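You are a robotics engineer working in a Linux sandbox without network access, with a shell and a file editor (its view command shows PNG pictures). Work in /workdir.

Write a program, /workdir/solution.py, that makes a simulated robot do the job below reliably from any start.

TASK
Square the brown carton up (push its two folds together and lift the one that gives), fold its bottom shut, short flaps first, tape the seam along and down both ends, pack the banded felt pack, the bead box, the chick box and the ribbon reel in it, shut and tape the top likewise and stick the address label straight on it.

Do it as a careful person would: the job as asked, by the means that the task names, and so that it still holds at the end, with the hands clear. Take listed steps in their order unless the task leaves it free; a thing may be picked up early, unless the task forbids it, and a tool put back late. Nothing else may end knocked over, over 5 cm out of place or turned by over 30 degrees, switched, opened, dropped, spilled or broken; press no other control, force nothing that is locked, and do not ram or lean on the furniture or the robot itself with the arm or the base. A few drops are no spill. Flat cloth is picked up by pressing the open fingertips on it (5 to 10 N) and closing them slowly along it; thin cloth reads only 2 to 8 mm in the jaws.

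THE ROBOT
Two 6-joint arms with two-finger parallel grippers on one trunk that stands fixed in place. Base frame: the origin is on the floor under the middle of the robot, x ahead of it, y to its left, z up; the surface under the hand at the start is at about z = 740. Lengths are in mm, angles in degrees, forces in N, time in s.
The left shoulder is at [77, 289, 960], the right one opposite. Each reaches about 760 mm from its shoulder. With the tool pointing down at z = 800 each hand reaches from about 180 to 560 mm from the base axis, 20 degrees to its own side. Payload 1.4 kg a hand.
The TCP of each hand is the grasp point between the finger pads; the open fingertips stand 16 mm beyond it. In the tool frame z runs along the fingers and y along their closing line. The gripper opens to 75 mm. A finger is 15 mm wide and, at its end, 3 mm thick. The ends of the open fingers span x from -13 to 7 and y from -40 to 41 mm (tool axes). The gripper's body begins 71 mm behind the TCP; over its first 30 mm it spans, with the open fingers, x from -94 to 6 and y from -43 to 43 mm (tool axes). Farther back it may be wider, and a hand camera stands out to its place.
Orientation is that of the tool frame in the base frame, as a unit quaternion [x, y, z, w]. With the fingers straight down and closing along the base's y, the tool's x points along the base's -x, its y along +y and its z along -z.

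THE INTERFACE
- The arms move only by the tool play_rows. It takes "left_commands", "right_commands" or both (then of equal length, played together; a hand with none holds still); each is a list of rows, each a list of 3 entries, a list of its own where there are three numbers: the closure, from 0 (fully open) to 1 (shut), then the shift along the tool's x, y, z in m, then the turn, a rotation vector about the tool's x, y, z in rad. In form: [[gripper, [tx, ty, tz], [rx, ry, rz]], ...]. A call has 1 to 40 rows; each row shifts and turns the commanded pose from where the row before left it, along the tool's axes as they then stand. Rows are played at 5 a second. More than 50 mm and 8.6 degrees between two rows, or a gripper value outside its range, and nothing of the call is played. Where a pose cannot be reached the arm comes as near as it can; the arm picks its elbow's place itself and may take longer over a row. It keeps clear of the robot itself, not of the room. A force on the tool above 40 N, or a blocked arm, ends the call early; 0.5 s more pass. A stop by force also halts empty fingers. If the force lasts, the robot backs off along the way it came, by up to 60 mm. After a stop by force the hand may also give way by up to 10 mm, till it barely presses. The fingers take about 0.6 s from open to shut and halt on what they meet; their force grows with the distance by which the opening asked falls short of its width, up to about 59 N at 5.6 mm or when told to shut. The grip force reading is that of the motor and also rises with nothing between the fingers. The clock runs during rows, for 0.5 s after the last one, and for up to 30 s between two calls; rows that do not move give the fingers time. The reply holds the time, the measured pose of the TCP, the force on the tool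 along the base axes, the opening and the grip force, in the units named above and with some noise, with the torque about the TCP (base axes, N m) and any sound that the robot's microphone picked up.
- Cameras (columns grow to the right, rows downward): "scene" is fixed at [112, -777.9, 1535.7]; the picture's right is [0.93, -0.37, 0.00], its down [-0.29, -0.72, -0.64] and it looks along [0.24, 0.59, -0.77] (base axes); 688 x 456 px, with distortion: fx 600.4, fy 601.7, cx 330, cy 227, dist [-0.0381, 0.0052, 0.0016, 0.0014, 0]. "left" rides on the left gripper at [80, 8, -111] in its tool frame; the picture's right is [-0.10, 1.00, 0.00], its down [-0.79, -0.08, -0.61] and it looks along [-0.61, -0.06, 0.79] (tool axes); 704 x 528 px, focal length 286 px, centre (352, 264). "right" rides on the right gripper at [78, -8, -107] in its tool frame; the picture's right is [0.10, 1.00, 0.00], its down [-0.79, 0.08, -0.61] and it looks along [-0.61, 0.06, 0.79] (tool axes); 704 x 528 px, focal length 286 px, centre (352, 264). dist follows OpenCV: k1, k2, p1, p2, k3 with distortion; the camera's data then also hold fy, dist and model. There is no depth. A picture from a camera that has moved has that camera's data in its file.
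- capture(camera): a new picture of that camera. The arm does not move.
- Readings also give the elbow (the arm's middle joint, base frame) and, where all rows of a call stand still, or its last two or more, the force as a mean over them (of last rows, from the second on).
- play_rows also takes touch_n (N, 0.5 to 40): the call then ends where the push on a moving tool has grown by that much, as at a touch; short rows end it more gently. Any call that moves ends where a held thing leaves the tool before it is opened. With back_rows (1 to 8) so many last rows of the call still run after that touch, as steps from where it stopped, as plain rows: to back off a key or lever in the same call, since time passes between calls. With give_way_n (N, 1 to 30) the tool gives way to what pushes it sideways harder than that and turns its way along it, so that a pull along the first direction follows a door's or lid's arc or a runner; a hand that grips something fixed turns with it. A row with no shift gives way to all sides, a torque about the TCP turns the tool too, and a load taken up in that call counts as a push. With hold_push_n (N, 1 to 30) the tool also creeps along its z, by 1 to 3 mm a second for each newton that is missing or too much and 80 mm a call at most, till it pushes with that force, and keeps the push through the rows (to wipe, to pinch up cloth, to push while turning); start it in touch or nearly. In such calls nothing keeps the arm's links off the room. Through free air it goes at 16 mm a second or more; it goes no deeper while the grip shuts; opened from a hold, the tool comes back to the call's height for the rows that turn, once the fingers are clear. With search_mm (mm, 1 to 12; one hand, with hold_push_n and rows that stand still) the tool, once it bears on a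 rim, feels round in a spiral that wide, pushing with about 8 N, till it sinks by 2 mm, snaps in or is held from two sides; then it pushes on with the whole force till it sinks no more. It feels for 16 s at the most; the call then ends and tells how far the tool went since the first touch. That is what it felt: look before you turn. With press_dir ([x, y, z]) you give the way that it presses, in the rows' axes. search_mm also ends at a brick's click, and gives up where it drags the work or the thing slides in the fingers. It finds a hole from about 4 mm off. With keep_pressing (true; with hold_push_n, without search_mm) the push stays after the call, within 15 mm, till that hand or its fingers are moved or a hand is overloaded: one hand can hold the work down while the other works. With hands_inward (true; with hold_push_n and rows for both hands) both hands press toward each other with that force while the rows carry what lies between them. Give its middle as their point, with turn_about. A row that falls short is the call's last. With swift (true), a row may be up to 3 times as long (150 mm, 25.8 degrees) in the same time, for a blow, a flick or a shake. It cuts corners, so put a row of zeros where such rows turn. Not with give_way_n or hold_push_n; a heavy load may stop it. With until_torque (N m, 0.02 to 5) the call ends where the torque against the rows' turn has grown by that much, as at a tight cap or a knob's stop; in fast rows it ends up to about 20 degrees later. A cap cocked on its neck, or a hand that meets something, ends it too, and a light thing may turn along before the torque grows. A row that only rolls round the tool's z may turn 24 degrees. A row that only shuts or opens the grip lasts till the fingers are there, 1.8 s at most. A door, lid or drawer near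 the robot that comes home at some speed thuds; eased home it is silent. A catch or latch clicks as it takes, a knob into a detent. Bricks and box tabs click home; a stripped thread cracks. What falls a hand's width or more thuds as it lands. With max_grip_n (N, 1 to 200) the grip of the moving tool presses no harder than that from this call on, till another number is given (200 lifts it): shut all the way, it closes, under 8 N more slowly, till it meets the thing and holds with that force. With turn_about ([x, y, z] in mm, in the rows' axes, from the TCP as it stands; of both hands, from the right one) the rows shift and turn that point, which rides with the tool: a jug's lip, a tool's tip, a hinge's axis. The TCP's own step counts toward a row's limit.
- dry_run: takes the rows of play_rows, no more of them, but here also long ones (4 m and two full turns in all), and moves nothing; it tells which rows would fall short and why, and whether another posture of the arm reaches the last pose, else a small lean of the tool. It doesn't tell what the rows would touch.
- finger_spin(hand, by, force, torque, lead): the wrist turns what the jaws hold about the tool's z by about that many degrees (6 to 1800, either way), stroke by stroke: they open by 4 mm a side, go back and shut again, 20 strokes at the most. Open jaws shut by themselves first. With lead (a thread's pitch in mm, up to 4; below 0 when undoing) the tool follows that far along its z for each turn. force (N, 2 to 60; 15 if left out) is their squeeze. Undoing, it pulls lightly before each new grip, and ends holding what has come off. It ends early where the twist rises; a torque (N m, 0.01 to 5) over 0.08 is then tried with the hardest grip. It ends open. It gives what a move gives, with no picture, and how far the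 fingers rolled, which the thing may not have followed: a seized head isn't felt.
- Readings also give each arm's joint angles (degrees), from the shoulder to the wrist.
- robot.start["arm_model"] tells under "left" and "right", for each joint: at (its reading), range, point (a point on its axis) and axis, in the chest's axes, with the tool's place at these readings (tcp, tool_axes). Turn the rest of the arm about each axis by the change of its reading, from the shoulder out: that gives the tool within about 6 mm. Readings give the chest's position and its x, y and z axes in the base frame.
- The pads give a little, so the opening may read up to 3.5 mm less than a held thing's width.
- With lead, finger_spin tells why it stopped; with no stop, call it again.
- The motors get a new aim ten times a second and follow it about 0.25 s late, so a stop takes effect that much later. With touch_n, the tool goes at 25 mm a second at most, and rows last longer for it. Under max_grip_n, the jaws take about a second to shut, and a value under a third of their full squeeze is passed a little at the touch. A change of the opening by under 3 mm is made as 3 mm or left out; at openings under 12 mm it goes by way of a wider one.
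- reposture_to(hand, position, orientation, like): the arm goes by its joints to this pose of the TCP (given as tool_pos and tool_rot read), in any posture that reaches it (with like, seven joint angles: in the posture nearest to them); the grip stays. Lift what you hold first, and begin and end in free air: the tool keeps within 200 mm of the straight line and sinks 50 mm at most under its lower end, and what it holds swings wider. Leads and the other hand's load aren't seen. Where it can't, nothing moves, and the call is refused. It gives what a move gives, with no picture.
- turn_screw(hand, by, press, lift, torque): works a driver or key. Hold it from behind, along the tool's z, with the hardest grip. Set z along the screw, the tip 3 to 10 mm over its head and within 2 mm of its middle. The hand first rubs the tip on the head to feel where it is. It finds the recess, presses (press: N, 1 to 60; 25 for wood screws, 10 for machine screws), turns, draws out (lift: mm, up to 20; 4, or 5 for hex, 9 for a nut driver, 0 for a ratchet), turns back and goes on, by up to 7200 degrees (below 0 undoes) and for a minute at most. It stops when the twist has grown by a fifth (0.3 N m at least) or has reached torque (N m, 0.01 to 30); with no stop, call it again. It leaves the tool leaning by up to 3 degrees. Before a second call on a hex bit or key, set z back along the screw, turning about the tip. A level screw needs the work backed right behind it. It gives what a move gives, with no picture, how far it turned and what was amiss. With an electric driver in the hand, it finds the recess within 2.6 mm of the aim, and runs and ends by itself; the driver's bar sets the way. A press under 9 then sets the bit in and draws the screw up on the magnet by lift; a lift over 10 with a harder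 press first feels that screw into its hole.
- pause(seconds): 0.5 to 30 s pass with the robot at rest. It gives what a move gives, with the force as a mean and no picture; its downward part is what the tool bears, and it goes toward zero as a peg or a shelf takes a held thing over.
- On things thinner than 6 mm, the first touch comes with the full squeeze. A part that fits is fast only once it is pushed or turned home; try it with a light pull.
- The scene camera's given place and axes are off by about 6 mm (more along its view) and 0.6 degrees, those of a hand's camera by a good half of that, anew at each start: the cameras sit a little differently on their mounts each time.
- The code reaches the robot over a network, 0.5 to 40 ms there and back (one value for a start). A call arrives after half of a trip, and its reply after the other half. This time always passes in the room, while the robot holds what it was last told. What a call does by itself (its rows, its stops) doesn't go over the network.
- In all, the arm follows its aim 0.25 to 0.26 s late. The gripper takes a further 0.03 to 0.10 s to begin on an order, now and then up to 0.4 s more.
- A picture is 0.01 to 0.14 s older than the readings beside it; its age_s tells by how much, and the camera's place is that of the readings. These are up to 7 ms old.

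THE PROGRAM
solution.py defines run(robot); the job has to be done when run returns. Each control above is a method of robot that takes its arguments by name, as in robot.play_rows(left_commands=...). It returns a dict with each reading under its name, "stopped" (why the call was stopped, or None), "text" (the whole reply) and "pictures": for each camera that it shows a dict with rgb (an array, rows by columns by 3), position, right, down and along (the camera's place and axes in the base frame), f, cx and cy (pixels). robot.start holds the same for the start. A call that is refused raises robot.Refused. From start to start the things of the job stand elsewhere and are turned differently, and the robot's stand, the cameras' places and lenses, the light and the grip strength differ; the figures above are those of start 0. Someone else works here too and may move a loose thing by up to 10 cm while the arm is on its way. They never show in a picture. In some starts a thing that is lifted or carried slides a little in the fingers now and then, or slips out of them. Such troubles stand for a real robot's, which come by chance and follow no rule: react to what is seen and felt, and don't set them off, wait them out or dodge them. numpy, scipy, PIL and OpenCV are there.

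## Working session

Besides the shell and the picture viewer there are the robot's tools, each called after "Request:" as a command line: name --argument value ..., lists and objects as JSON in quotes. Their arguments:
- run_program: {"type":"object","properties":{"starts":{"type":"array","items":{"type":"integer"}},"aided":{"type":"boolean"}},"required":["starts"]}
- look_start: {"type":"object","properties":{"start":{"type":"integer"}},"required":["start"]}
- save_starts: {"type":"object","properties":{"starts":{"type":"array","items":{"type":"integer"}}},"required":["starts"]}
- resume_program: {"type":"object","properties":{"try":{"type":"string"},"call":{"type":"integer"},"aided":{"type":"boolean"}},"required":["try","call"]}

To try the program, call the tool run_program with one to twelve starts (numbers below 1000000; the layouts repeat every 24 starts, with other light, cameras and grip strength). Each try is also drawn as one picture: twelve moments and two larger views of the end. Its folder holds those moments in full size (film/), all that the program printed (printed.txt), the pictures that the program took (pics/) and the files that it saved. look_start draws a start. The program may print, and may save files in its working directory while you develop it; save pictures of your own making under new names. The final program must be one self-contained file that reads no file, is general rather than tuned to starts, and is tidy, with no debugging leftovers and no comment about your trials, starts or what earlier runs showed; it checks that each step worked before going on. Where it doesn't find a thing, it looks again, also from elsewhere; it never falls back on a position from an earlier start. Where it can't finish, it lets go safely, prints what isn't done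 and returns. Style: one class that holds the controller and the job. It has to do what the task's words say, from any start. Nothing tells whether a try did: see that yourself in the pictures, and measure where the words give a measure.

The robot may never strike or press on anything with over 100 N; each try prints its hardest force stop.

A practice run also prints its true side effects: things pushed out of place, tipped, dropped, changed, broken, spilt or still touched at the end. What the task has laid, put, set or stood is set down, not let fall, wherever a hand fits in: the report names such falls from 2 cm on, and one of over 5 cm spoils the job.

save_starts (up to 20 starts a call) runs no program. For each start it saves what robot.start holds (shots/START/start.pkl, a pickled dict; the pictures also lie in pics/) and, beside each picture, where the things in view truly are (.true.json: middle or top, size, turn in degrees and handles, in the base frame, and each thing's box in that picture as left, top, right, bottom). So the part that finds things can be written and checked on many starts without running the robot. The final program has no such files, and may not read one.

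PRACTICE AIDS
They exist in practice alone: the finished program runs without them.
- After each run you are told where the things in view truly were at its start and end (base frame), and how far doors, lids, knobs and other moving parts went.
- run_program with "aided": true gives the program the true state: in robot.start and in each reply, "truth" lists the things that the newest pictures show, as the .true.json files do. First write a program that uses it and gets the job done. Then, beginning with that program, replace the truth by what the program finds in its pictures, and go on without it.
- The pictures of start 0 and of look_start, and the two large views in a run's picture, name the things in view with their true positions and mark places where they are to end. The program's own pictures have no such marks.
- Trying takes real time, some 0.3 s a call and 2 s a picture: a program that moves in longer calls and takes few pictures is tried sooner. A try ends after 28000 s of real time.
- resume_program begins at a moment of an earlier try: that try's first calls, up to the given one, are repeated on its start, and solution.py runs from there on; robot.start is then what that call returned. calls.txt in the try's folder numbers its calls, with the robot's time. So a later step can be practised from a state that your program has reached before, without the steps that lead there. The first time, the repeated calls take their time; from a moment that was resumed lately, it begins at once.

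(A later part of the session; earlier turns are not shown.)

Request:
resume_program --try "066_start1" --call 25 --aided true

```text
start 1: the program ran to its end; ended at 158 s after 37 calls; force stops 0; side effects: none; picture: runs/070_start1/film.png
truly, at the start (base frame, mm): brown carton middle [433.0, -105.0, 742.0], turned -90.0 degrees; banded felt pack middle [288.0, 242.0, 753.0], turned 80.0 degrees; brown carton inside top [391.0, -105.0, 818.0], turned -90.0 degrees; bead box middle [372.0, 131.0, 754.0], turned 160.0 degrees; chick box middle [629.0, 25.0, 757.0], turned 136.0 degrees; ribbon reel middle [415.0, 279.0, 752.0], turned 103.0 degrees; address label middle [588.0, 155.0, 815.0], turned -90.0 degrees; brown carton left bottom flap middle [351.0, -70.0, 748.0], turned to 0.0 degrees (shut 90.0, open 0.0); brown carton front bottom flap middle [347.0, -105.0, 742.0], turned to 0.0 degrees (shut 90.0, open 0.0); brown carton left wall middle [433.0, -70.0, 748.0], turned to 2.0 degrees (shut 90.0, open 0.0); brown carton back bottom flap middle [347.0, -255.0, 751.0], turned to 0.0 degrees (shut 90.0, open 0.0); brown carton back wall middle [433.0, -255.0, 751.0], turned to 178.0 degrees (shut 90.0, open 0.0); brown carton right bottom flap middle [351.0, -290.0, 744.0], turned to -0.0 degrees (shut 90.0, open 0.0); brown carton left top flap middle [515.0, -70.0, 748.0], turned to 0.0 degrees (shut 90.0, open 0.0); brown carton front top flap middle [519.0, -105.0, 742.0], turned to 0.0 degrees (shut 90.0, open 0.0); brown carton right wall middle [433.0, -290.0, 744.0], turned to 2.0 degrees (shut 90.0, open 0.0)
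truly, at the end (base frame, mm): brown carton middle [325.0, -126.0, 864.0], turned -36.0 degrees; banded felt pack middle [288.0, 242.0, 753.0], turned 80.0 degrees; brown carton inside top [370.0, -64.0, 906.0], turned -36.0 degrees; chick box middle [629.0, 25.0, 757.0], turned 136.0 degrees; address label middle [588.0, 155.0, 815.0], turned -90.0 degrees; brown carton back bottom flap middle [405.0, -28.0, 939.0], turned to 44.8 degrees (shut 90.0, open 0.0); brown carton front bottom flap middle [342.0, -103.0, 937.0], turned to 49.9 degrees (shut 90.0, open 0.0); brown carton back wall middle [421.0, -6.0, 864.0], turned to 92.6 degrees (shut 90.0, open 0.0); brown carton left bottom flap middle [312.0, -24.0, 907.0], turned to 91.4 degrees (shut 90.0, open 0.0); brown carton right bottom flap middle [433.0, -108.0, 906.0], turned to 93.0 degrees (shut 90.0, open 0.0); brown carton left wall middle [283.0, 0.0, 864.0], turned to 87.4 degrees (shut 90.0, open 0.0); brown carton right wall middle [463.0, -132.0, 864.0], turned to 87.4 degrees (shut 90.0, open 0.0); brown carton back top flap middle [420.0, -6.0, 778.0], turned to 0.6 degrees (shut 90.0, open 0.0); brown carton front top flap middle [325.0, -126.0, 778.0], turned to 0.4 degrees (shut 90.0, open 0.0); brown carton right top flap middle [463.0, -132.0, 782.0], turned to 0.0 degrees (shut 90.0, open 0.0); label feeder middle [614.0, 155.0, 777.0], turned -90.0 degrees
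truly, parts that move: brown carton left bottom flap turns from 90 (shut) to 0 (open) degrees: 0 at the start, 0 to 150.4 on the way, 91.4 at the end; brown carton front bottom flap turns from 90 (shut) to 0 (open) degrees: 0 at the start, -2.8 to 85.3 on the way, 49.9 at the end; brown carton left wall turns from 90 (shut) to 0 (open) degrees: 2 at the start, 2 to 95.3 on the way, 87.4 at the end; brown carton back bottom flap turns from 90 (shut) to 0 (open) degrees: 0 at the start, -5.3 to 77.3 on the way, 44.8 at the end; brown carton back wall turns from 90 (shut) to 0 (open) degrees: 178 at the start, 84.7 to 178 on the way, 92.6 at the end; brown carton right bottom flap turns from 90 (shut) to 0 (open) degrees: -0 at the start, -0 to 152.9 on the way, 93 at the end; brown carton left top flap turns from 90 (shut) to 0 (open) degrees: 0 at the start, 0 to 0 on the way, -0 at the end; brown carton front top flap turns from 90 (shut) to 0 (open) degrees: 0 at the start, -0.5 to 1.9 on the way, 0.4 at the end
```

```bash
cd /workdir; cut -c1-170 $(./last.sh)/log.txt
```

```text
 25  62.0 BOX [375 -76 864] az139  bbf:-3 ftf:2 rw:77
12.699995112340355
k1 [2 -1 6][1 1 -2] [-4 0 -2][0 -0 -0]  27  68.9 BOX [375 -76 864] az139  bbf:-3 ftf:2 rw:77
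k2 [1 -1 -4][-0 1 0] [-0 -1 -3][0 -0 1]  28  70.0 BOX [376 -75 864] az140  bbf:-3 ftf:2 lbf:2 rbf:2 rw:80
k3 [1 1 -3][-1 1 0] [-3 1 -3][1 -1 1]  29  71.1 BOX [373 -73 864] az141  bbf:-3 ftf:1 lbf:6 rbf:5 rw:92
k4 [3 -3 -0][-3 2 -2] [-2 3 -2][3 -2 -2]  30  72.4 BOX [372 -72 864] az141  bbf:-3 ftf:1 lbf:21 rbf:14 rw:95
k5 [6 -6 4][-3 4 -4] [-1 3 -2][2 -2 -3]  31  73.5 BOX [372 -72 864] az141  bbf:-3 ftf:1 lbf:40 rbf:26 rw:95
k6 [2 -4 3][-2 3 -6] [1 4 -3][1 -2 -3]  32  74.8 BOX [372 -72 864] az141  bbf:-5 fbf:-3 ftf:1 lbf:59 rbf:50 rw:95
k7 [9 -2 9][-1 3 -8] [-1 4 -0][1 -2 -5]  33  75.9 BOX [372 -71 864] az142  bbf:-5 btf:1 fbf:-2 lbf:75 rbf:63 rw:94
k8 [7 -0 3][-1 2 -7] [-2 2 -5][0 -1 -3]  34  77.0 BOX [373 -72 864] az142  bbf:-5 btf:1 fbf:-2 lbf:95 rbf:89 rw:92
k11 [3 -0 3][0 0 -1] [-3 -1 -12][-2 2 4]  36  81.6 BOX [372 -72 864] az142  bbf:-5 btf:1 fbf:-2 lbf:52 rbf:49 rw:92
 37  81.6 BOX [372 -72 864] az142  bbf:-5 btf:1 fbf:-2 lbf:52 rbf:49 rw:92
k1 [-2 1 -1][0 0 -0] [0 -0 2][0 -0 -1]  39  86.5 BOX [372 -72 864] az142  bbf:-5 btf:1 fbf:-2 lbf:58 rbf:63 rw:92
k2 [3 -2 -1][-0 1 -2] [-10 -4 -0][1 0 -4]  40  88.0 BOX [372 -72 864] az142  bbf:-5 btf:1 fbf:-2 lbf:87 rbf:92 rw:92
k3 [1 -0 -2][-1 1 -3] [-5 -2 -4][1 1 -4]  41  89.1 BOX [374 -70 864] az143  bbf:-5 btf:2 fbf:-2 lbf:106 rbf:113 rw:91
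k4 [-0 2 1][-0 0 -3] [5 4 -2][1 0 -3]  42  90.2 BOX [374 -70 864] az143  bbf:-5 btf:2 fbf:-2 lbf:121 rbf:124 rw:91
k5 [1 -2 1][-0 0 -4] [8 3 7][0 -0 -6]  43  91.1 BOX [375 -70 864] az143  bbf:-5 btf:1 fbf:-1 lbf:147 rbf:148 rw:89
k5 [0 -2 -3][-0 1 -2] [7 2 0][-0 -0 -6]  44  91.8 BOX [375 -70 864] az143  bbf:-5 btf:1 fbf:-1 lbf:150 rbf:152 rw:89
k4 [-1 3 -9][-0 2 1] [-7 -3 -18][0 0 1]  46 115.5 BOX [373 -71 864] az143  bbf:-5 fbf:-1 lbf:128 rbf:133 rw:89
k0 [-2 2 -8][1 1 3] [0 1 -3][0 0 1]  47 118.0 BOX [374 -69 864] az143  bbf:-5 fbf:-1 lbf:100 rbf:100 rw:87
 48 118.0 BOX [373 -69 864] az143  bbf:-5 fbf:-1 lbf:100 rbf:100 rw:87
k1 [-1 -2 -1][-0 -0 0] [-1 0 -4][0 1 1]  50 129.0 BOX [373 -69 864] az143  bbf:-5 fbf:-1 lbf:100 rbf:100 rw:87
k2 [1 0 -0][1 1 0] [-1 0 -5][-1 -0 2]  51 130.1 BOX [373 -69 864] az144  bbf:1 fbf:5 lbf:97 rbf:97 rw:87
k3 [-1 -1 -1][2 3 -0] [-1 1 -5][-2 -2 2]  52 131.2 BOX [374 -68 864] az144  bbf:9 fbf:10 lbf:97 rbf:97 rw:87
k4 [-3 -4 -1][3 5 -2] [2 5 -2][-3 -3 1]  53 132.7 BOX [373 -66 864] az144  bbf:13 fbf:14 lbf:96 rbf:96 rw:87
k5 [-3 -3 -1][3 5 -3] [4 5 -0][-3 -4 0]  54 134.4 BOX [373 -66 864] az144  bbf:20 fbf:24 lbf:96 rbf:95 rw:87
k6 [-2 -2 -2][3 5 -3] [3 4 -0][-3 -4 -1]  55 135.3 BOX [373 -66 864] az144  bbf:31 fbf:37 lbf:96 rbf:95 rw:87
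k7 [-3 -3 -0][3 5 -4] [2 1 0][-3 -4 -1]  56 136.9 BOX [373 -66 864] az144  bbf:43 fbf:46 lbf:96 rbf:95 rw:87
k8 [-1 0 1][3 4 -5] [-0 -2 1][-2 -3 -2]  57 138.1 BOX [373 -66 864] az144  bbf:56 fbf:60 lbf:96 rbf:95 rw:87
k9 [2 2 0][2 3 -5] [-2 -4 2][-1 -2 -3]  58 139.2 BOX [373 -66 864] az144  bbf:68 fbf:74 lbf:96 rbf:95 rw:87
k10 [5 3 2][1 2 -6] [-3 -7 5][-0 1 -4]  59 140.3 BOX [373 -66 864] az144  bbf:76 btf:1 fbf:84 lbf:96 rbf:95 rw:87
k13 [0 1 -1][-0 -0 0] [-4 -2 -5][-0 1 2]  61 158.3 BOX [373 -66 864] az144  bbf:45 fbf:50 lbf:91 rbf:93 rw:87
 62 158.3 BOX [373 -66 864] az144  bbf:45 fbf:50 lbf:91 rbf:93 rw:87
```

```bash
cd /workdir
sed -i 's/2 \* skew/1.5 * skew/' src/60_fold.py
cat > /tmp/s4.py <<'E'
import sys; sys.path.insert(0,'/workdir')
from x4 import *
for k in range(24):
    g=Dev(None,at=k or 0) if k else None
    if g is None:
        import json; T={t['name']:t for j in glob.glob('/workdir/shots/0/pics/*.true.json') for t in json.load(open(j))['things']}; g=Dev(None,at=1); g.T=T
    if 'red tape gun' not in g.T: print(k,'no gun'); continue
    o,G=true_gun(g); c=o+G@A(-102,58,0); out=[]
    for beta in(15,):
      H=frame(A(sin(beta),0,-cos(beta)),X); P=A(-178,32,-7); ok=[]
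      for d in range(-60,121,10):
        T=turn(Z,d); q=g.solve('right',c+T@(o+G@P-c)+times([70,0],Z),T@G@H); ok.append('%2d'%margin(q).min() if margin(q).min()>2 else ' .')
    print('%2d'%k,f0(c[:2]),'yaw %4.0f'%g.T['red tape gun']['yaw'],' '.join(ok))
E
python3 /tmp/s4.py
```

```text
0 no gun
1 no gun
2 no gun
3 no gun
4 no gun
5 no gun
6 no gun
 7 [527 -499] yaw    3  .  .  .  .  .  .  .  .  . 12 22  .  .  .  .  .  .  .  .
8 no gun
9 no gun
10 no gun
11 no gun
12 no gun
13 no gun
14 no gun
15 no gun
16 no gun
17 no gun
18 no gun
19 no gun
20 no gun
21 no gun
22 no gun
23 no gun
```

```bash
cd /workdir; cat > src/25_gun.py <<'E'


# The tape gun, in axes that start at its roller: x to its nose, y to the side of its roll, z up as it lies.
ROLLER, GUN_HEIGHT, GUN_WEIGHT = 12.0, 29.0, 3.3
ROLL, GUN_MASS = vec(-102, 58, 0), vec(-120, 60, -10)
GUN_BALLS = np.array([(0, 0, z, ROLLER) for z in (-14, 0, 14)]
                     + [(ROLL[0] + 39 * cos(a), ROLL[1] + 39 * sin(a), z, 14) for a in range(0, 360, 30) for z in (-12, 12)]
                     + [(x, 32, 0, 16) for x in (-175, -210, -245, -280)]
                     + [(x, y, -26, 3) for x, y in ((-25, 0), (-55, 3), (-90, 5), (-125, 12), (-160, 15), (-25, 25), (-160, 70))])
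TAPING_GRIP = vec(-178, 32, -7), frame(vec(sin(15), 0, -cos(15)), X)
TURNING_GRIP = vec(-235, 32, -2), frame(vec(sin(10), 0, -cos(10)), -X)


def gun_blocks(gun):
    origin, axes = gun
    return {"gun head": (origin + axes @ vec(-75, 49, 0), axes, vec(88, 62, GUN_HEIGHT)),
            "gun handle": (origin + axes @ vec(-228, 32, 0), axes, vec(68, 10, 16))}


def swung(gun, deg):
    """The pose of the lying gun after a turn about its roll."""
    origin, axes = gun
    pivot = origin + axes @ ROLL
    return pivot + apply(turn(Z, deg), origin - pivot), turn(Z, deg) @ axes


def rolling(tilt):
    """The axes of the gun as it rolls along x; at no tilt its nose points down."""
    nose, side = vec(sin(tilt), 0, -cos(tilt)), vec(-cos(tilt), 0, -sin(tilt))
    return np.column_stack([nose, side, np.cross(nose, side)])


def hold_knot(box, height, force, blocks):
    """A knot at which the open fingertips press both long flaps down."""
    centre, axes = box
    tilt, side, swivel = combinations(range(-50, 51, 10), (1, -1), (-20, 0, 20))
    tool = turn(Z, swivel) @ frame(times(sin(tilt), axes[:, 0]) - times(cos(tilt), Z), times(side, axes[:, 0]))
    return dict(place=centre + times(HALF_HEIGHT + CARD / 2 + height + 7.5 * np.abs(tool[:, 2, 0]), Z), axes=tool,
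                force=-force * Z, blocks=blocks, dislike=(tilt / 40) ** 2 + (swivel / 20) ** 2)
E
cat > src/70_tape.py <<'E'

    # ------------------------------------------------------------------ the tape gun

    def gun_grip(self, gun, grip, heights):
        """Joint angles of the right arm for a grip on the lying gun, at these heights above it."""
        (origin, axes), (point, tool) = gun, grip
        return self.solve("right", origin + apply(axes, point) + times(heights, Z), axes @ tool)

    def grasp_gun(self, gun, grip):
        way = self.gun_grip(gun, grip, [70, 0])
        self.blocks.update(gun_blocks(gun))
        self.arrive({"right": dict(q=way, opening=48)})
        self.settle("right", way[1])
        if not 17 < self.jaws("right", 0) < 27:
            self.release_gun(gun, grip)
            raise Trouble("the fingers missed the tape gun's handle")
        self.forget("gun")

    def release_gun(self, gun, grip):
        self.holding["right"], self.load["right"] = False, np.zeros((0, 4))
        self.jaws("right", 48)
        self.play({"right": self.gun_grip(gun, grip, [30, 70]) + self.sag["right"]}, mm=20)
        self.blocks.update(gun_blocks(gun))

    def swing_gun(self, gun, deg):
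        """Turn the lying gun about its roll and tell where it lies then."""
        self.grasp_gun(gun, TURNING_GRIP)
        way = self.gun_grip(swung(gun, np.linspace(0, deg, 6)), TURNING_GRIP, [4, 6, 6, 6, 6, 0])
        self.play({"right": way + self.sag["right"]}, mm=12, deg=4)
        self.release_gun(swung(gun, deg), TURNING_GRIP)
        return swung(gun, deg)

    def gun_swing(self, gun):
        """The turn that lets the hand take the gun with its camera toward the nose, as taping needs."""
        turns = np.arange(-20, 91, 5)
        room = [min(margin(self.gun_grip(swung(gun, deg), TAPING_GRIP, [90, 0])).min(),
                    margin(self.gun_grip(swung(gun, deg), TURNING_GRIP, [70, 0])).min()) for deg in turns]
        return turns[np.argmax(np.minimum(room, 18) - np.abs(turns) / 50)]

    def take_gun(self, gun):
        self.grasp_gun(gun, TAPING_GRIP)
        position, tool = self.pose("right")
        point, axes = TAPING_GRIP
        held = tool.T @ gun[1]
        held = frame(held[:, 2] - Y * held[1, 2], held[:, 0] - Y * held[1, 0])
        self.gun_in_hand = -held @ (gun[1].T @ (position - gun[0]) * vec(1, 0, 1) + point * Y), held
        self.holding["right"] = True
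        self.load["right"] = np.column_stack([self.gun_in_hand[0] + GUN_BALLS[:, :3] @ held.T, GUN_BALLS[:, 3]])
        if not self.play({"right": self.gun_grip(gun, TAPING_GRIP, [40, 90]) + self.sag["right"]}, mm=12):
            raise Trouble("the tape gun slipped")

    def gun_aim(self, origin, axes, force=0 * Z, weight=GUN_WEIGHT):
        """The aim at which the held gun's roller stands at a place and pushes with a force."""
        point, held = self.gun_in_hand
        q = self.solve("right", origin, axes @ held.T, point)
        return self.loaded("right", q, force, point) + self.loaded("right", q, weight * Z, point + held @ GUN_MASS) - q

    def lay_gun(self, gun):
        origin, axes = gun
        self.travel({"right": self.gun_aim(origin + 60 * Z, axes)})
        self.play({"right": [self.gun_aim(origin + 8 * Z, axes), self.gun_aim(origin, axes, weight=0)]}, mm=8)
        self.release_gun(gun, TAPING_GRIP)

    # ------------------------------------------------------------------ taping

    def roll(self, lane, along, height, tilt, into=None, push=0.0, feel=True, mm=6.0):
        """One step of the roller in the plane of the seam: it pushes into a face and keeps its place otherwise.

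        The lane holds the carton's pose, the force found so far and how far off its faces were felt.
        """
        centre, axes = lane["box"]
        point = self.gun_in_hand[0]
        place, force = vec(along, 0, height) + lane["shift"], lane["force"]
        if into is not None:
            force = force + into * (push - force @ into)
        if not self.play({"right": [self.gun_aim(centre + axes @ place, axes @ rolling(tilt), axes @ force)]}, mm=mm):
            raise Trouble("the tape gun was stopped")
        miss = place - axes.T @ (self.pose("right", point=point)[0] - centre)
        motion = self.jacobian("right", self.angles("right"), point) @ axes
        lane["force"] = force + 0.8 * np.linalg.solve(1000 * motion.T @ (motion / STIFFNESS[:, None]), miss)
        if into is not None and feel:
            lane["shift"] = lane["shift"] - into * (miss @ into)

    def roller_angles(self, lane, along, height, tilt):
        centre, axes = lane["box"]
        return self.gun_aim(centre + axes @ vec(along, 0, height), axes @ rolling(tilt), weight=0)

    def hold_flaps(self, box, beside):
        """The left hand's open fingertips shut both long flaps and hold the carton down."""
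        blocks = self.surroundings("carton") + [whole_carton(box, (FLAP, 0))]
        knots = [hold_knot(box, *step, blocks) for step in ((75, 0), (45, 0), (25, 6), (10, 11), (0, 16))]
        way = self.plan("left", knots, TIP, 60, beside, rigid=True, touching=True)
        if way is None:
            raise Trouble("the left hand finds no way to hold the flaps")
        self.arrive({"left": way})
        self.track({"left": way}, range(1, len(knots)), gain=0.5, most=20)
        self.blocks["carton"] = whole_carton(box, (FLAP, 2))

    def hold_top(self, box, beside):
        """The left hand's shut fingertips hold the carton down on its tape, out of the gun's way."""
        centre, axes = box
        blocks = self.surroundings("carton") + [whole_carton(box, (FLAP, 0))]
        tools = ATTITUDES[ATTITUDES[:, 2, 2] < -cos(45)]
        ways = []
        for along, across in ((0, 10), (25, 10), (0, 35), (25, 35)):
            spot = centre + axes @ vec(along, across, HALF_HEIGHT + CARD / 2)
            knots = [press_knot(spot + height * Z, Z, force, blocks, tools) for height, force in ((40, 0), (3, 0), (0, 15))]
            ways.append(self.plan("left", knots, TIP, 0, dict(q=beside, opening=22), rigid=True, touching=True))
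        if not any(ways):
            raise Trouble("the left hand finds no way to hold the carton")
        way = min(filter(None, ways), key=lambda way: way["cost"])
        self.arrive({"left": way})
        self.follow({"left": way}, [1, 2])

    def lift_off(self, hand, shift):
        position, axes = self.pose(hand)
        self.play({hand: self.solve(hand, position + np.array([10 * Z, shift]), axes) + self.sag[hand]}, mm=15)
E
python3 - <<'E'
s=open('/workdir/src/30_control.py').read()
s=s.replace('''    def follow(self''','''    def settle(self, hand, q, mm=12.0, deg=4.0):
        """Go to joint angles and make up once for how far the arm falls short of them."""
        for _ in range(2):
            self.play({hand: [q + self.sag[hand]]}, mm=mm, deg=deg)
            self.sag[hand] = self.sag[hand] + 0.8 * (q - self.angles(hand))

    def follow(self''')
s=s.replace('''    def plan(self''','''    def forget(self, *names):
        self.blocks = {name: block for name, block in self.blocks.items() if not name.startswith(names)}

    def plan(self''',1)
s=s.replace('''        self.blocks = {"table"''','''        self.gun_in_hand = None
        self.blocks = {"table"''')
open('/workdir/src/30_control.py','w').write(s)
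s=open('/workdir/dev.py').read()
s=s.replace("and 'label' not in n:","and 'label' not in n and 'gun' not in n:")
s=s.replace("    def true_things(s):","""    def true_gun(s):
        t=s.T['red tape gun']; G=turn(Z,t['yaw']); return A(*t['centre'])+G@A(141.5,-49.5,0),G
    def roll(s,lane,along,height,tilt,*a,**k):
        super().roll(lane,along,height,tilt,*a,**k)
        if s.watch:
            c,B=upright(*s.true_box()); B=B*A(-1,-1,1); p,R=s.pose('right',None,s.gun_in_hand[0]); G=R@s.gun_in_hand[1]; Gb=B.T@G
            slip=f0(G.T@(A(*s.T['red tape gun']['centre'])-p)-A(-141.5,49.5,0)) if 'red tape gun' in s.fresh else '?'
            s.say('%4d %3d %3d'%(along,height,tilt),'at',f0(B.T@(p-c)),'tau%.0f'%arctan(Gb[0,0],-Gb[2,0]),'F',f1(lane['force']),'sh',f0(lane['shift']),'slip',slip,'box',f0(B.T@(c-lane['box'][0])),'%.0f'%(arctan(B[1,0],B[0,0])),s.flaps(),'gap%.0f'%s.arms_gap('left',s.angles('left'),s.angles('right')))
    def true_things(s):""")
open('/workdir/dev.py','w').write(s)
E
cat > solution.py <<'E'
import sys; sys.path.insert(0,'/workdir')
from x3 import *
@guarded
def run(robot):
    g=Dev(robot,CAL1,at=(70,62)); g.true_things(); explain(g); g.forget('red')
    box=upright(*g.show()); c,B=box; g.blocks['carton']=whole_carton(box,(FLAP,56))
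    gun=g.true_gun(); d=g.gun_swing(gun); print('swing',d); gun2=g.swing_gun(gun,d)
    if robot: print('err',f1(g.true_gun()[0]-gun2[0]),'red tape gun' in g.fresh); gun2=g.true_gun()
    g.take_gun(gun2); g.mem['gun2']=gun2; g.mem['gun0']=gun; g.watch=1
    lane=dict(box=(c,B*A(-1,-1,1)),force=0*Z,shift=0*Z); W,T=OUTSIDE[0]+ROLLER,HALF_HEIGHT+CARD/2+ROLLER
    g.hold_flaps(box,g.roller_angles(lane,-98,T,-5))
    g.travel({'right':g.gun_aim(c+lane['box'][1]@A(-150,0,-8),lane['box'][1]@rolling(-3))})
    for s in(-145,-134): g.roll(lane,s,-8,-3)
    for z,n in((-8,3),(-8,4.5),(-8,6),(10,5),(30,5),(44,4),(48,2)): g.roll(lane,-W,z,-3,X,n)
    for s,z in((-W,58),(-118,T+1)): g.roll(lane,s,z,-3,X,1.5,feel=False)
    for s,n in((-110,4),(-95,8),(-80,9)): g.roll(lane,s,T,-3,-Z,n)
    g.lift_off('left',60*Z-50*B[:,0]); g.travel({'left':A(-20,-10,100,60,90,0)})
    for s,t in((-55,-12),(-25,-22),(5,-32),(35,-42),(65,-50),(90,-52)): g.roll(lane,s,T,t,-Z,8,mm=8)
    g.hold_top(box,[g.roller_angles(lane,*p) for p in((90,T,-52),(W,-5,-52),(W,-5,-20))])
    g.mem['lane']=lane; g.snap('scene','t0')
E
./fk.sh 4
```

```text
  File "/workdir/core.py", line 727, in grasp_gun
    raise Trouble("the fingers missed the tape gun's handle")
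dev.Trouble: the fingers missed the tape gun's handle
```

```bash
cd /workdir; python3 - <<'E'
s=open('/workdir/dev.py').read()
s=s.replace("w=super().jaws(*a,**k); s.save(); return w","w=super().jaws(*a,**k); s.save(); return Any(w) if isinstance(s.robot,Mock) else w")
s=s.replace("class Mock:","class Any(float):\n    __lt__=__gt__=__le__=__ge__=lambda a,b:True\nclass Mock:")
open('/workdir/dev.py','w').write(s)
E
./fk.sh 4
```

```text
100 234.3   35  61 -42 at [403 4 -158] tau-39 F [-0.2 1.0 -4.0] sh [353 0 -220] slip ? box [0 0 0] 144 bbf:45 fbf:50 lbf:91 rbf:93 rw:87 gap138
101 236.4   65  61 -50 at [436 1 -187] tau-46 F [-0.4 1.2 -4.0] sh [353 0 -249] slip ? box [0 0 0] 144 bbf:45 fbf:50 lbf:91 rbf:93 rw:87 gap203
102 238.1   90  61 -52 at [459 1 -219] tau-48 F [-0.5 1.2 -4.0] sh [353 0 -281] slip ? box [0 0 0] 144 bbf:45 fbf:50 lbf:91 rbf:93 rw:87 gap245
k2 [-26 44 -74][0 0 0] 104 244.9 BOX [373 -66 864] az144  bbf:45 fbf:50 lbf:91 rbf:93 rw:87
```

Request:
resume_program --try "070_start1" --call 62 --aided true

```text
start 1: the program ran to its end; ended at 241 s after 43 calls; force stops 0; side effects: post carton back bottom is still touched; post gun is still touched; picture: runs/071_start1/film.png
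truly, at the start (base frame, mm): brown carton middle [433.0, -105.0, 742.0], turned -90.0 degrees; banded felt pack middle [288.0, 242.0, 753.0], turned 80.0 degrees; brown carton inside top [391.0, -105.0, 818.0], turned -90.0 degrees; bead box middle [372.0, 131.0, 754.0], turned 160.0 degrees; chick box middle [629.0, 25.0, 757.0], turned 136.0 degrees; ribbon reel middle [415.0, 279.0, 752.0], turned 103.0 degrees; address label middle [588.0, 155.0, 815.0], turned -90.0 degrees; brown carton left bottom flap middle [351.0, -70.0, 748.0], turned to 0.0 degrees (shut 90.0, open 0.0); brown carton front bottom flap middle [347.0, -105.0, 742.0], turned to 0.0 degrees (shut 90.0, open 0.0); brown carton left wall middle [433.0, -70.0, 748.0], turned to 2.0 degrees (shut 90.0, open 0.0); brown carton back bottom flap middle [347.0, -255.0, 751.0], turned to 0.0 degrees (shut 90.0, open 0.0); brown carton back wall middle [433.0, -255.0, 751.0], turned to 178.0 degrees (shut 90.0, open 0.0); brown carton right bottom flap middle [351.0, -290.0, 744.0], turned to -0.0 degrees (shut 90.0, open 0.0); brown carton left top flap middle [515.0, -70.0, 748.0], turned to 0.0 degrees (shut 90.0, open 0.0); brown carton front top flap middle [519.0, -105.0, 742.0], turned to 0.0 degrees (shut 90.0, open 0.0); brown carton right wall middle [433.0, -290.0, 744.0], turned to 2.0 degrees (shut 90.0, open 0.0)
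truly, at the end (base frame, mm): brown carton middle [325.0, -126.0, 864.0], turned -36.0 degrees; banded felt pack middle [288.0, 242.0, 753.0], turned 80.0 degrees; brown carton inside top [370.0, -64.0, 906.0], turned -36.0 degrees; chick box middle [629.0, 25.0, 757.0], turned 136.0 degrees; ribbon reel middle [415.0, 279.0, 752.0], turned 103.0 degrees; address label middle [588.0, 155.0, 815.0], turned -90.0 degrees; brown carton back bottom flap middle [398.0, -37.0, 912.0], turned to 90.4 degrees (shut 90.0, open 0.0); red tape gun middle [232.0, 35.0, 1051.0], turned -37.0 degrees; brown carton back wall middle [421.0, -6.0, 864.0], turned to 92.6 degrees (shut 90.0, open 0.0); brown carton right bottom flap middle [433.0, -109.0, 906.0], turned to 92.9 degrees (shut 90.0, open 0.0); brown carton front bottom flap middle [347.0, -96.0, 912.0], turned to 90.3 degrees (shut 90.0, open 0.0); brown carton left bottom flap middle [312.0, -24.0, 907.0], turned to 91.4 degrees (shut 90.0, open 0.0); brown carton right wall middle [463.0, -132.0, 864.0], turned to 87.4 degrees (shut 90.0, open 0.0); brown carton back top flap middle [420.0, -6.0, 778.0], turned to 0.5 degrees (shut 90.0, open 0.0); brown carton right top flap middle [463.0, -132.0, 781.0], turned to 0.0 degrees (shut 90.0, open 0.0); brown carton front top flap middle [325.0, -126.0, 778.0], turned to 0.5 degrees (shut 90.0, open 0.0)
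truly, parts that move: brown carton left bottom flap turns from 90 (shut) to 0 (open) degrees: 0 at the start, 0 to 150.4 on the way, 91.4 at the end; brown carton front bottom flap turns from 90 (shut) to 0 (open) degrees: 0 at the start, -2.8 to 90.4 on the way, 90.3 at the end; brown carton left wall turns from 90 (shut) to 0 (open) degrees: 2 at the start, 2 to 95.3 on the way, 87.4 at the end; brown carton back bottom flap turns from 90 (shut) to 0 (open) degrees: 0 at the start, -5.3 to 90.4 on the way, 90.4 at the end; brown carton back wall turns from 90 (shut) to 0 (open) degrees: 178 at the start, 84.7 to 178 on the way, 92.6 at the end; brown carton right bottom flap turns from 90 (shut) to 0 (open) degrees: -0 at the start, -0 to 152.9 on the way, 92.9 at the end; brown carton left top flap turns from 90 (shut) to 0 (open) degrees: 0 at the start, 0 to 0 on the way, 0 at the end; brown carton front top flap turns from 90 (shut) to 0 (open) degrees: 0 at the start, -0.5 to 1.9 on the way, 0.5 at the end
```

```bash
cd /workdir; cut -c1-170 $(./last.sh)/log.txt
```

```text
 62 158.3 BOX [373 -66 864] az144  bbf:45 fbf:50 lbf:91 rbf:93 rw:87
swing 30
err [2.6 0.2 0.0] True
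k1 [0 -2 0][0 -0 0]  76 187.3 BOX [373 -66 864] az144  bbf:45 fbf:50 lbf:91 rbf:93 rw:87
k2 [-3 5 -7][-0 -0 -5]  77 189.4 BOX [373 -66 864] az144  bbf:62 fbf:67 lbf:91 rbf:93 rw:87
k3 [-3 6 -6][0 -1 -10]  78 191.1 BOX [373 -66 864] az144  bbf:75 fbf:79 lbf:91 rbf:93 rw:87
k4 [-6 7 -8][1 -1 -15]  79 192.6 BOX [373 -67 864] az144  bbf:90 fbf:90 lbf:91 rbf:93 rw:87
 81 200.4 -145  -8  -3 at [-143 4 -11] tau-2 F [-0.0 -0.8 -0.2] sh [0 0 0] slip [0 -0 2] box [-0 1 -0] 144 bbf:90 fbf:90 ftf:1 lbf:91 rbf:93 rw:87 gap110
 82 201.4 -134  -8  -3 at [-134 1 -8] tau-3 F [0.0 -1.1 -0.3] sh [0 0 0] slip [0 -1 1] box [-0 1 -0] 144 bbf:90 fbf:90 ftf:1 lbf:91 rbf:93 rw:87 gap101
 83 203.1 -125  -8  -3 at [-126 -1 -8] tau-3 F [3.0 -0.8 -0.1] sh [-0 0 0] slip [-0 2 2] box [-0 1 -0] 144 bbf:90 fbf:90 ftf:1 lbf:91 rbf:93 rw:87 gap93
 84 204.2 -125  -8  -3 at [-124 -0 -8] tau-3 F [4.4 -0.7 0.0] sh [1 0 0] slip [-1 2 2] box [-0 1 -0] 144 bbf:90 fbf:90 ftf:1 lbf:91 rbf:93 rw:87 gap93
 85 205.3 -125  -8  -3 at [-123 -0 -8] tau-3 F [5.9 -0.6 0.1] sh [2 0 0] slip [-1 3 2] box [-0 1 -0] 144 bbf:90 fbf:90 ftf:1 lbf:91 rbf:93 rw:87 gap91
  !! 86  {'heard': 'rip'}
 86 206.7 -125  10  -3 at [-123 2 4] tau-3 F [5.2 -0.1 1.3] sh [2 0 0] slip [-0 3 1] box [-0 1 -0] 144 bbf:90 fbf:90 ftf:1 lbf:91 rbf:93 rw:87 gap98
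  !! 87  {'heard': 'rip'}
 87 208.3 -125  30  -3 at [-124 2 28] tau-3 F [5.1 -0.3 1.4] sh [2 0 0] slip [0 2 1] box [0 1 -0] 144 bbf:90 fbf:90 ftf:1 lbf:91 rbf:93 rw:87 gap104
  !! 88  {'heard': 'rip'}
 88 209.6 -125  44  -3 at [-124 -0 45] tau-3 F [4.0 -0.3 1.3] sh [1 0 0] slip [-0 2 1] box [0 1 -0] 144 bbf:90 fbf:90 ftf:1 lbf:91 rbf:93 rw:87 gap100
 89 210.9 -125  48  -3 at [-124 -2 51] tau-3 F [1.9 -0.3 0.9] sh [2 0 0] slip [-0 1 1] box [0 1 -0] 144 bbf:90 fbf:90 ftf:1 lbf:91 rbf:93 rw:87 gap98
 90 211.9 -125  58  -3 at [-114 -2 61] tau-2 F [0.9 -0.1 0.4] sh [2 0 0] slip [0 1 1] box [0 1 -0] 144 bbf:90 fbf:90 ftf:1 lbf:91 rbf:93 rw:87 gap89
 91 212.8 -118  62  -3 at [-101 -1 62] tau-0 F [0.6 0.9 0.8] sh [2 0 0] slip [0 0 2] box [0 1 -0] 144 bbf:90 fbf:90 ftf:1 lbf:91 rbf:93 rw:87 gap78
  !! 92  {'heard': 'rip'}
 92 214.6 -110  61  -3 at [-99 4 60] tau-1 F [0.2 0.2 -4.4] sh [2 0 -2] slip [-1 -0 1] box [-0 1 -0] 144 bbf:90 fbf:90 ftf:1 lbf:91 rbf:93 rw:87 gap77
 93 216.1  -95  61  -3 at [-96 3 59] tau-3 F [0.4 -0.8 -8.5] sh [2 0 -2] slip [-2 0 1] box [-0 1 -0] 144 bbf:90 fbf:90 ftf:1 lbf:91 rbf:93 rw:87 gap72
  !! 94  {'heard': 'rip'}
 94 217.2  -80  61  -3 at [-87 -1 59] tau-4 F [1.0 -0.5 -8.6] sh [2 0 -3] slip [-2 0 1] box [-0 1 -0] 144 bbf:90 fbf:90 ftf:1 lbf:91 rbf:93 rw:87 gap60
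  !! 97  {'heard': 'rip'}
 97 225.2  -55  61 -12 at [-49 -2 59] tau-11 F [0.8 -0.0 -7.7] sh [2 0 -3] slip [-3 -0 1] box [-0 0 -0] 144 bbf:90 fbf:90 lbf:91 rbf:93 rw:87 gap416
  !! 98  {'heard': 'rip'}
 98 227.3  -25  61 -22 at [-21 -2 59] tau-21 F [0.6 0.2 -7.9] sh [2 0 -2] slip [-2 0 1] box [-0 0 -0] 144 bbf:90 fbf:90 lbf:91 rbf:93 rw:87 gap361
  !! 99  {'heard': 'rip'}
 99 229.2    5  61 -32 at [6 0 61] tau-32 F [0.5 -0.2 -8.4] sh [2 0 -1] slip [-1 -0 1] box [-0 0 -0] 144 bbf:90 fbf:90 lbf:91 rbf:93 rw:87 gap299
  !! 100  {'heard': 'rip'}
100 231.3   35  61 -42 at [38 1 61] tau-41 F [-0.2 -1.2 -8.9] sh [2 0 -0] slip [-1 -0 1] box [-0 0 -0] 144 bbf:90 fbf:90 lbf:91 rbf:93 rw:87 gap239
  !! 101  {'heard': 'rip'}
101 233.2   65  61 -50 at [65 0 61] tau-50 F [0.2 -1.0 -7.8] sh [2 0 -0] slip [-1 -1 2] box [-0 0 -0] 144 bbf:90 fbf:90 lbf:91 rbf:93 rw:87 gap183
  !! 102  {'heard': 'rip'}
102 234.5   90  61 -52 at [90 0 61] tau-52 F [0.6 -0.6 -7.7] sh [2 0 -1] slip [-1 -0 2] box [0 0 -0] 144 bbf:90 fbf:90 lbf:91 rbf:93 rw:87 gap153
k2 [-2 6 -10][-0 -1 -13] 104 241.5 BOX [373 -66 864] az144  bbf:90 fbf:90 lbf:91 rbf:93 rw:87
```

```bash
cd /workdir; cat > solution.py <<'E'
import sys; sys.path.insert(0,'/workdir')
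from x3 import *
@guarded
def run(robot):
    g=Dev(robot,CAL1,at=(71,105)); g.true_things(); explain(g); g.forget('red')
    lane=g.mem['lane']; W,T=OUTSIDE[0]+ROLLER,HALF_HEIGHT+CARD/2+ROLLER; g.watch=1
    g.roll(lane,104,T,-52,-Z,7); g.roll(lane,110,T,-52,-Z,3)
    g.roll(lane,120,T-2,-52,-Z,1.5,feel=False); lane['force'][2]=0
    g.roll(lane,W+1,50,-52,-X,0,feel=False); g.roll(lane,W,42,-52,-X,2); g.roll(lane,W,38,-52,-X,5)
    for z in(25,10,-6): g.roll(lane,W,z,-52,-X,5)
    g.snap('scene','t0'); g.snap('left','t1')
    for t in(-44,-36,-30,-24,-18): g.roll(lane,W,-6,t,-X,4,feel=False)
    g.snap('scene','t2'); g.snap('right','t3')
E
./fk.sh 1
```

```text
  !! 123  {'heard': 'rip'}
```

Request:
resume_program --try "071_start1" --call 105 --aided true

```text
start 1: the program ran to its end; ended at 259 s after 18 calls; force stops 0; side effects: post carton back bottom is still touched; post gun is still touched; picture: runs/072_start1/film.png
truly, at the start (base frame, mm): brown carton middle [433.0, -105.0, 742.0], turned -90.0 degrees; banded felt pack middle [288.0, 242.0, 753.0], turned 80.0 degrees; brown carton inside top [391.0, -105.0, 818.0], turned -90.0 degrees; bead box middle [372.0, 131.0, 754.0], turned 160.0 degrees; chick box middle [629.0, 25.0, 757.0], turned 136.0 degrees; ribbon reel middle [415.0, 279.0, 752.0], turned 103.0 degrees; address label middle [588.0, 155.0, 815.0], turned -90.0 degrees; brown carton left bottom flap middle [351.0, -70.0, 748.0], turned to 0.0 degrees (shut 90.0, open 0.0); brown carton front bottom flap middle [347.0, -105.0, 742.0], turned to 0.0 degrees (shut 90.0, open 0.0); brown carton left wall middle [433.0, -70.0, 748.0], turned to 2.0 degrees (shut 90.0, open 0.0); brown carton back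 bottom flap middle [347.0, -255.0, 751.0], turned to 0.0 degrees (shut 90.0, open 0.0); brown carton back wall middle [433.0, -255.0, 751.0], turned to 178.0 degrees (shut 90.0, open 0.0); brown carton right bottom flap middle [351.0, -290.0, 744.0], turned to -0.0 degrees (shut 90.0, open 0.0); brown carton left top flap middle [515.0, -70.0, 748.0], turned to 0.0 degrees (shut 90.0, open 0.0); brown carton front top flap middle [519.0, -105.0, 742.0], turned to 0.0 degrees (shut 90.0, open 0.0); brown carton right wall middle [433.0, -290.0, 744.0], turned to 2.0 degrees (shut 90.0, open 0.0)
truly, at the end (base frame, mm): brown carton middle [329.0, -130.0, 864.0], turned -35.0 degrees; banded felt pack middle [288.0, 242.0, 753.0], turned 80.0 degrees; brown carton inside top [373.0, -67.0, 906.0], turned -35.0 degrees; bead box middle [372.0, 131.0, 754.0], turned 160.0 degrees; chick box middle [629.0, 25.0, 757.0], turned 136.0 degrees; ribbon reel middle [415.0, 279.0, 752.0], turned 103.0 degrees; address label middle [588.0, 155.0, 815.0], turned -90.0 degrees; brown carton back bottom flap middle [400.0, -39.0, 912.0], turned to 90.4 degrees (shut 90.0, open 0.0); red tape gun middle [267.0, 18.0, 1013.0], turned -27.0 degrees; brown carton back wall middle [422.0, -8.0, 864.0], turned to 92.5 degrees (shut 90.0, open 0.0); brown carton right bottom flap middle [437.0, -110.0, 906.0], turned to 92.9 degrees (shut 90.0, open 0.0); brown carton front bottom flap middle [351.0, -99.0, 912.0], turned to 90.3 degrees (shut 90.0, open 0.0); brown carton left bottom flap middle [314.0, -28.0, 907.0], turned to 91.4 degrees (shut 90.0, open 0.0); brown carton right wall middle [467.0, -133.0, 864.0], turned to 87.5 degrees (shut 90.0, open 0.0); brown carton left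 wall middle [284.0, -5.0, 864.0], turned to 87.5 degrees (shut 90.0, open 0.0); brown carton right top flap middle [467.0, -133.0, 781.0], turned to 0.0 degrees (shut 90.0, open 0.0)
truly, parts that move: brown carton left bottom flap turns from 90 (shut) to 0 (open) degrees: 0 at the start, 0 to 91.4 on the way, 91.4 at the end; brown carton front bottom flap turns from 90 (shut) to 0 (open) degrees: 0 at the start, 0 to 90.4 on the way, 90.3 at the end; brown carton left wall turns from 90 (shut) to 0 (open) degrees: 2 at the start, 2 to 87.5 on the way, 87.5 at the end; brown carton back bottom flap turns from 90 (shut) to 0 (open) degrees: 0 at the start, 0 to 90.4 on the way, 90.4 at the end; brown carton back wall turns from 90 (shut) to 0 (open) degrees: 178 at the start, 92.5 to 178 on the way, 92.5 at the end; brown carton right bottom flap turns from 90 (shut) to 0 (open) degrees: -0 at the start, -0 to 93 on the way, 92.9 at the end; brown carton left top flap turns from 90 (shut) to 0 (open) degrees: 0 at the start, 0 to 0 on the way, 0 at the end; brown carton front top flap turns from 90 (shut) to 0 (open) degrees: 0 at the start, 0 to 0.7 on the way, 0.5 at the end
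```

```bash
cd /workdir; d=$(./last.sh); cut -c1-170 $d/log.txt | sed 's/ lbf.*rw:8.//';  python3 tile.py o 2 0.9 $d/t0.png $d/t1.png $d/t2.png $d/t3.png
```

```text
  !! 106  {'heard': 'rip'}
106 242.8  104  61 -52 at [104 1 60] tau-52 F [1.1 -0.3 -6.7] sh [2 0 -1] slip [-1 -1 2] box [0 0 -0] 144 bbf:90 fbf:90 gap56
107 244.1  110  61 -52 at [125 -2 48] tau-49 F [0.1 -0.5 -1.6] sh [2 0 -13] slip [-2 -2 1] box [0 0 -0] 144 bbf:90 fbf:90 gap55
108 245.0  120  59 -52 at [129 -3 40] tau-50 F [0.1 0.3 -0.2] sh [2 0 -13] slip [-1 -2 1] box [0 0 -0] 144 bbf:90 fbf:90 gap53
109 246.0  126  50 -52 at [128 1 36] tau-52 F [-0.2 0.0 -0.1] sh [2 0 -13] slip [-1 -2 1] box [0 0 -0] 144 bbf:90 fbf:90 gap55
110 247.1  125  42 -52 at [123 1 31] tau-53 F [-1.4 0.3 -0.2] sh [-3 0 -13] slip [-2 -4 1] box [0 0 -0] 144 bbf:90 fbf:90 gap55
  !! 111  {'heard': 'rip'}
111 248.6  125  38 -52 at [120 0 29] tau-53 F [-5.2 -0.3 -1.1] sh [-7 0 -13] slip [-3 -6 3] box [-1 1 -0] 144 bbf:90 fbf:90 gap56
112 249.7  125  25 -52 at [121 -2 13] tau-52 F [-5.5 -0.9 -1.7] sh [-6 0 -13] slip [-3 -5 2] box [-1 1 -0] 144 bbf:90 fbf:90 gap61
  !! 113  {'heard': 'rip'}
113 250.8  125  10 -52 at [121 -1 -4] tau-52 F [-5.3 -1.4 -1.9] sh [-6 0 -13] slip [-3 -4 2] box [-1 1 -0] 144 bbf:90 fbf:90 gap62
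114 251.9  125  -6 -52 at [122 -2 -20] tau-51 F [-5.1 -1.5 -1.9] sh [-5 0 -13] slip [-2 -4 2] box [-2 1 -0] 144 bbf:90 fbf:90 gap64
117 253.3  125  -6 -44 at [122 -3 -23] tau-44 F [-2.6 0.6 0.1] sh [-5 0 -13] slip [-2 -4 3] box [-1 1 -0] 144 bbf:90 fbf:90 gap71
118 255.1  125  -6 -36 at [123 -11 -10] tau-37 F [-3.7 1.2 -0.6] sh [-5 0 -13] slip [-2 -5 2] box [-4 1 -0] 145 bbf:90 btf:1 fbf:90 gap60
119 256.4  125  -6 -30 at [128 -13 -7] tau-30 F [-4.8 -0.2 -3.0] sh [-5 0 -13] slip [-2 -5 3] box [-4 1 -0] 145 bbf:90 btf:1 fbf:90 gap53
120 257.6  125  -6 -24 at [134 -20 -4] tau-24 F [-4.6 0.1 -4.1] sh [-5 0 -13] slip [-2 -6 3] box [-4 1 -0] 145 bbf:90 btf:1 fbf:90 gap44
121 258.9  125  -6 -18 at [139 -23 -0] tau-17 F [-5.0 0.3 -5.4] sh [-5 0 -13] slip [-2 -6 3] box [-4 1 -0] 145 bbf:90 btf:1 fbf:90 gap36
```

View /workdir/v/o.png

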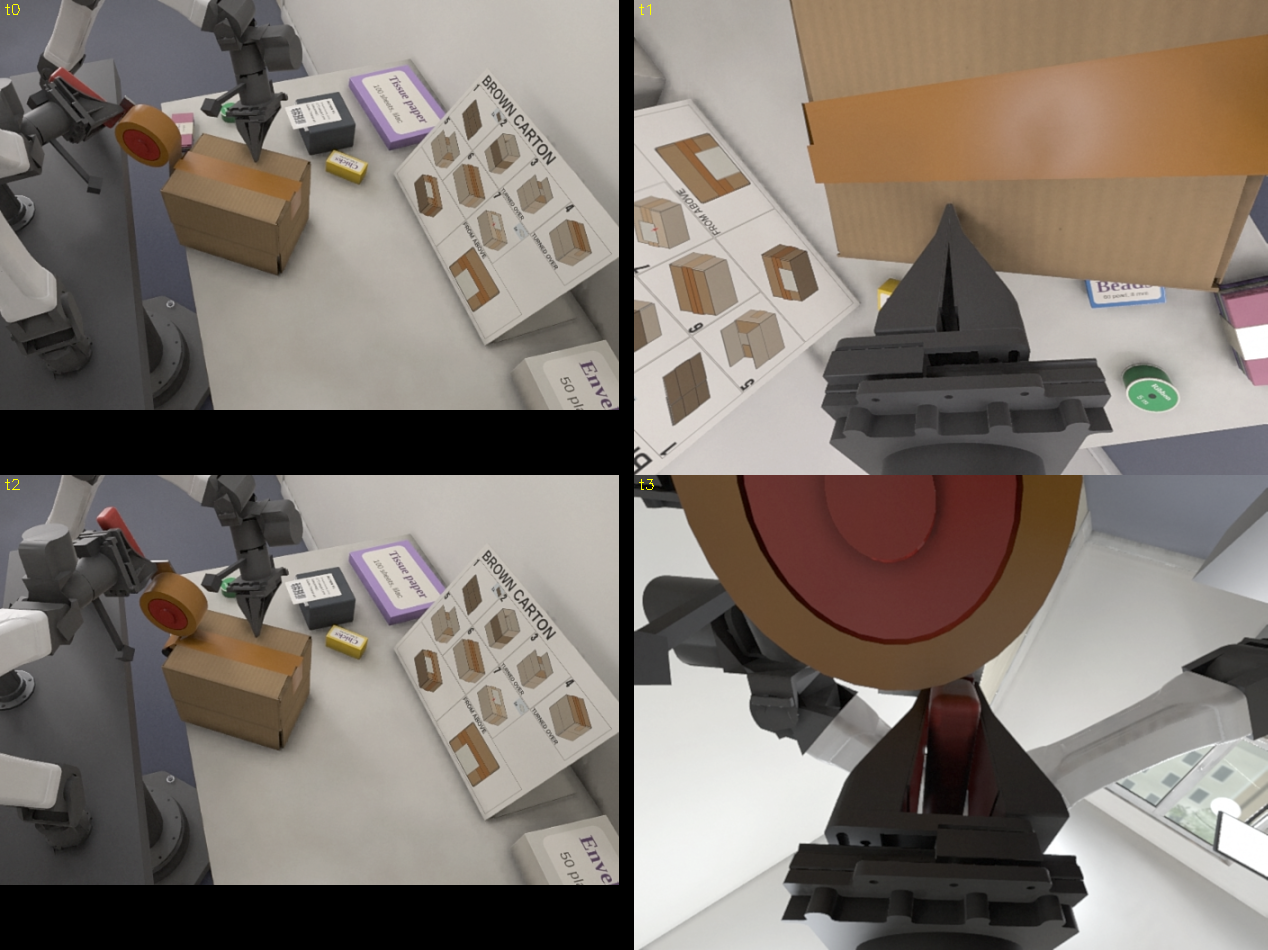

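```bash
cd /workdir; grep -n -B7 -A3 snap runs/06[234]_start1/log.txt | cut -c1-200 | grep -v gap | head -30; python3 tile.py o 2 3 runs/072_start1/t0.png:150,120,370,310 runs/072_start1/t2.png:150,120,370,310
```

```text
runs/062_start1/log.txt-28-113 427.0 -125 48 roller [-123 5 35] tau-3 w [-0.01 1.00 0.01] F [3.9 0.8 0.9] slip [-0 -2 2] box [-5 12 9] 116 fbf:90 ftf:1 rbf:90 rw:88
runs/062_start1/log.txt-30-115 428.1 -122 58 roller [-124 20 27] tau-6 w [0.00 1.00 0.07] F [2.5 0.4 -0.2] slip [-0 -2 1] box [-5 12 9] 116 bbf:90 fbf:90 ftf:1 rbf:90 rw:88
runs/062_start1/log.txt-32-116 429.9 -113 62 roller [-124 50 9] tau-12 w [0.03 0.98 0.18] F [1.2 -0.1 -1.8] slip [-1 -3 2] box [-3 7 6] 116 bbf:90 fbf:90 ftf:1 rbf:90 rw:87
runs/062_start1/log.txt:34:  !! 117  {'heard': 'snap'}
runs/062_start1/log.txt-35-117 431.8 -90 62 roller [-124 61 4] tau-17 w [0.07 0.97 0.21] F [2.5 0.1 -2.8] slip [-1 -2 2] box [-4 8 6] 116 bbf:90 fbf:90 ftf:1 rbf:90 rw:88
runs/062_start1/log.txt-37-118 433.3 -60 62 roller [-124 61 8] tau-21 w [0.11 0.97 0.20] F [4.4 0.3 -3.3] slip [-1 -2 2] box [-6 11 9] 115 bbf:90 fbf:90 ftf:1 rbf:90 rw:88
```

View /workdir/v/o.png

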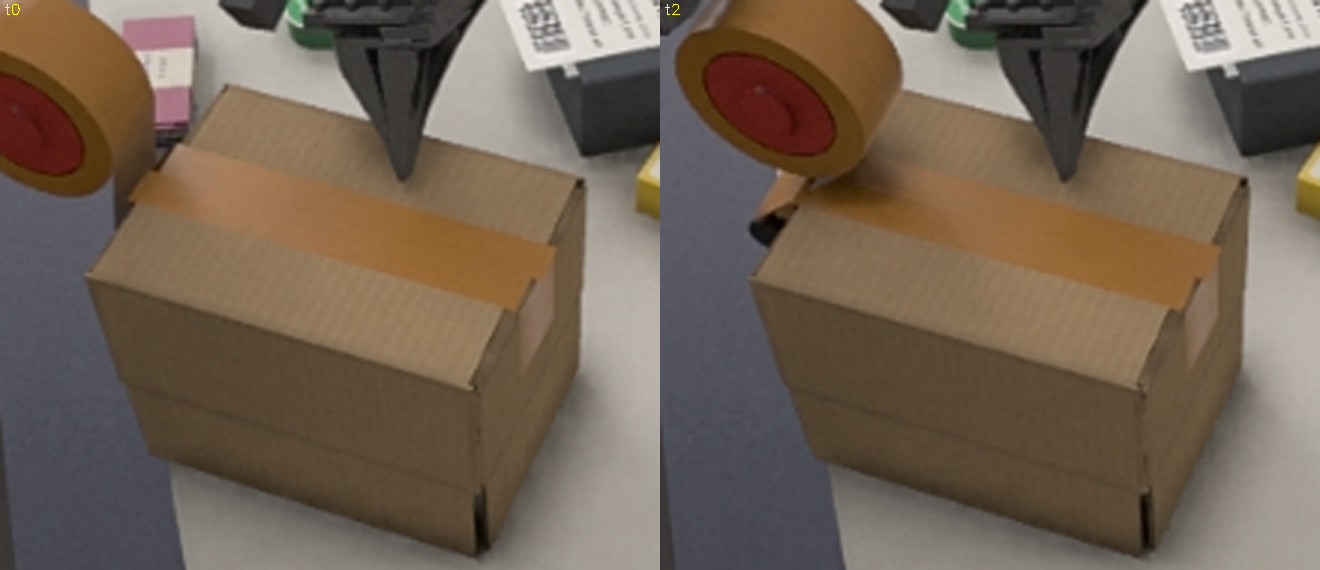

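```bash
cd /workdir; cat > solution.py <<'E'
import sys; sys.path.insert(0,'/workdir')
from x3 import *
@guarded
def run(robot):
    g=Dev(robot,CAL1,at=(72,111)); g.true_things(); explain(g); g.forget('red')
    lane=g.mem['lane']; W,T=OUTSIDE[0]+ROLLER,HALF_HEIGHT+CARD/2+ROLLER; g.watch=1; lane['shift']=A(-6,0,0); lane['force']=A(-5.2,-.3,-1.1)
    for z in(18,8): g.roll(lane,W,z,-52,-X,5)
    for z,t in((7,-44),(6,-37),(4,-30),(2,-24),(0,-18),(-3,-12),(-6,-6),(-10,-6),(-15,-6)):
        g.roll(lane,W,z,t,-X,3,feel=False)
        if g.reading.get('heard')=='snap': break
    g.snap('scene','t2')
    g.roll(lane,W+15,z+5,t); g.roll(lane,W+40,z+30,t); g.roll(lane,W+60,z+80,t); g.snap('scene','t3')
E
./fk.sh 1
```

```text
  !! 127  {'heard': 'rip'}
```

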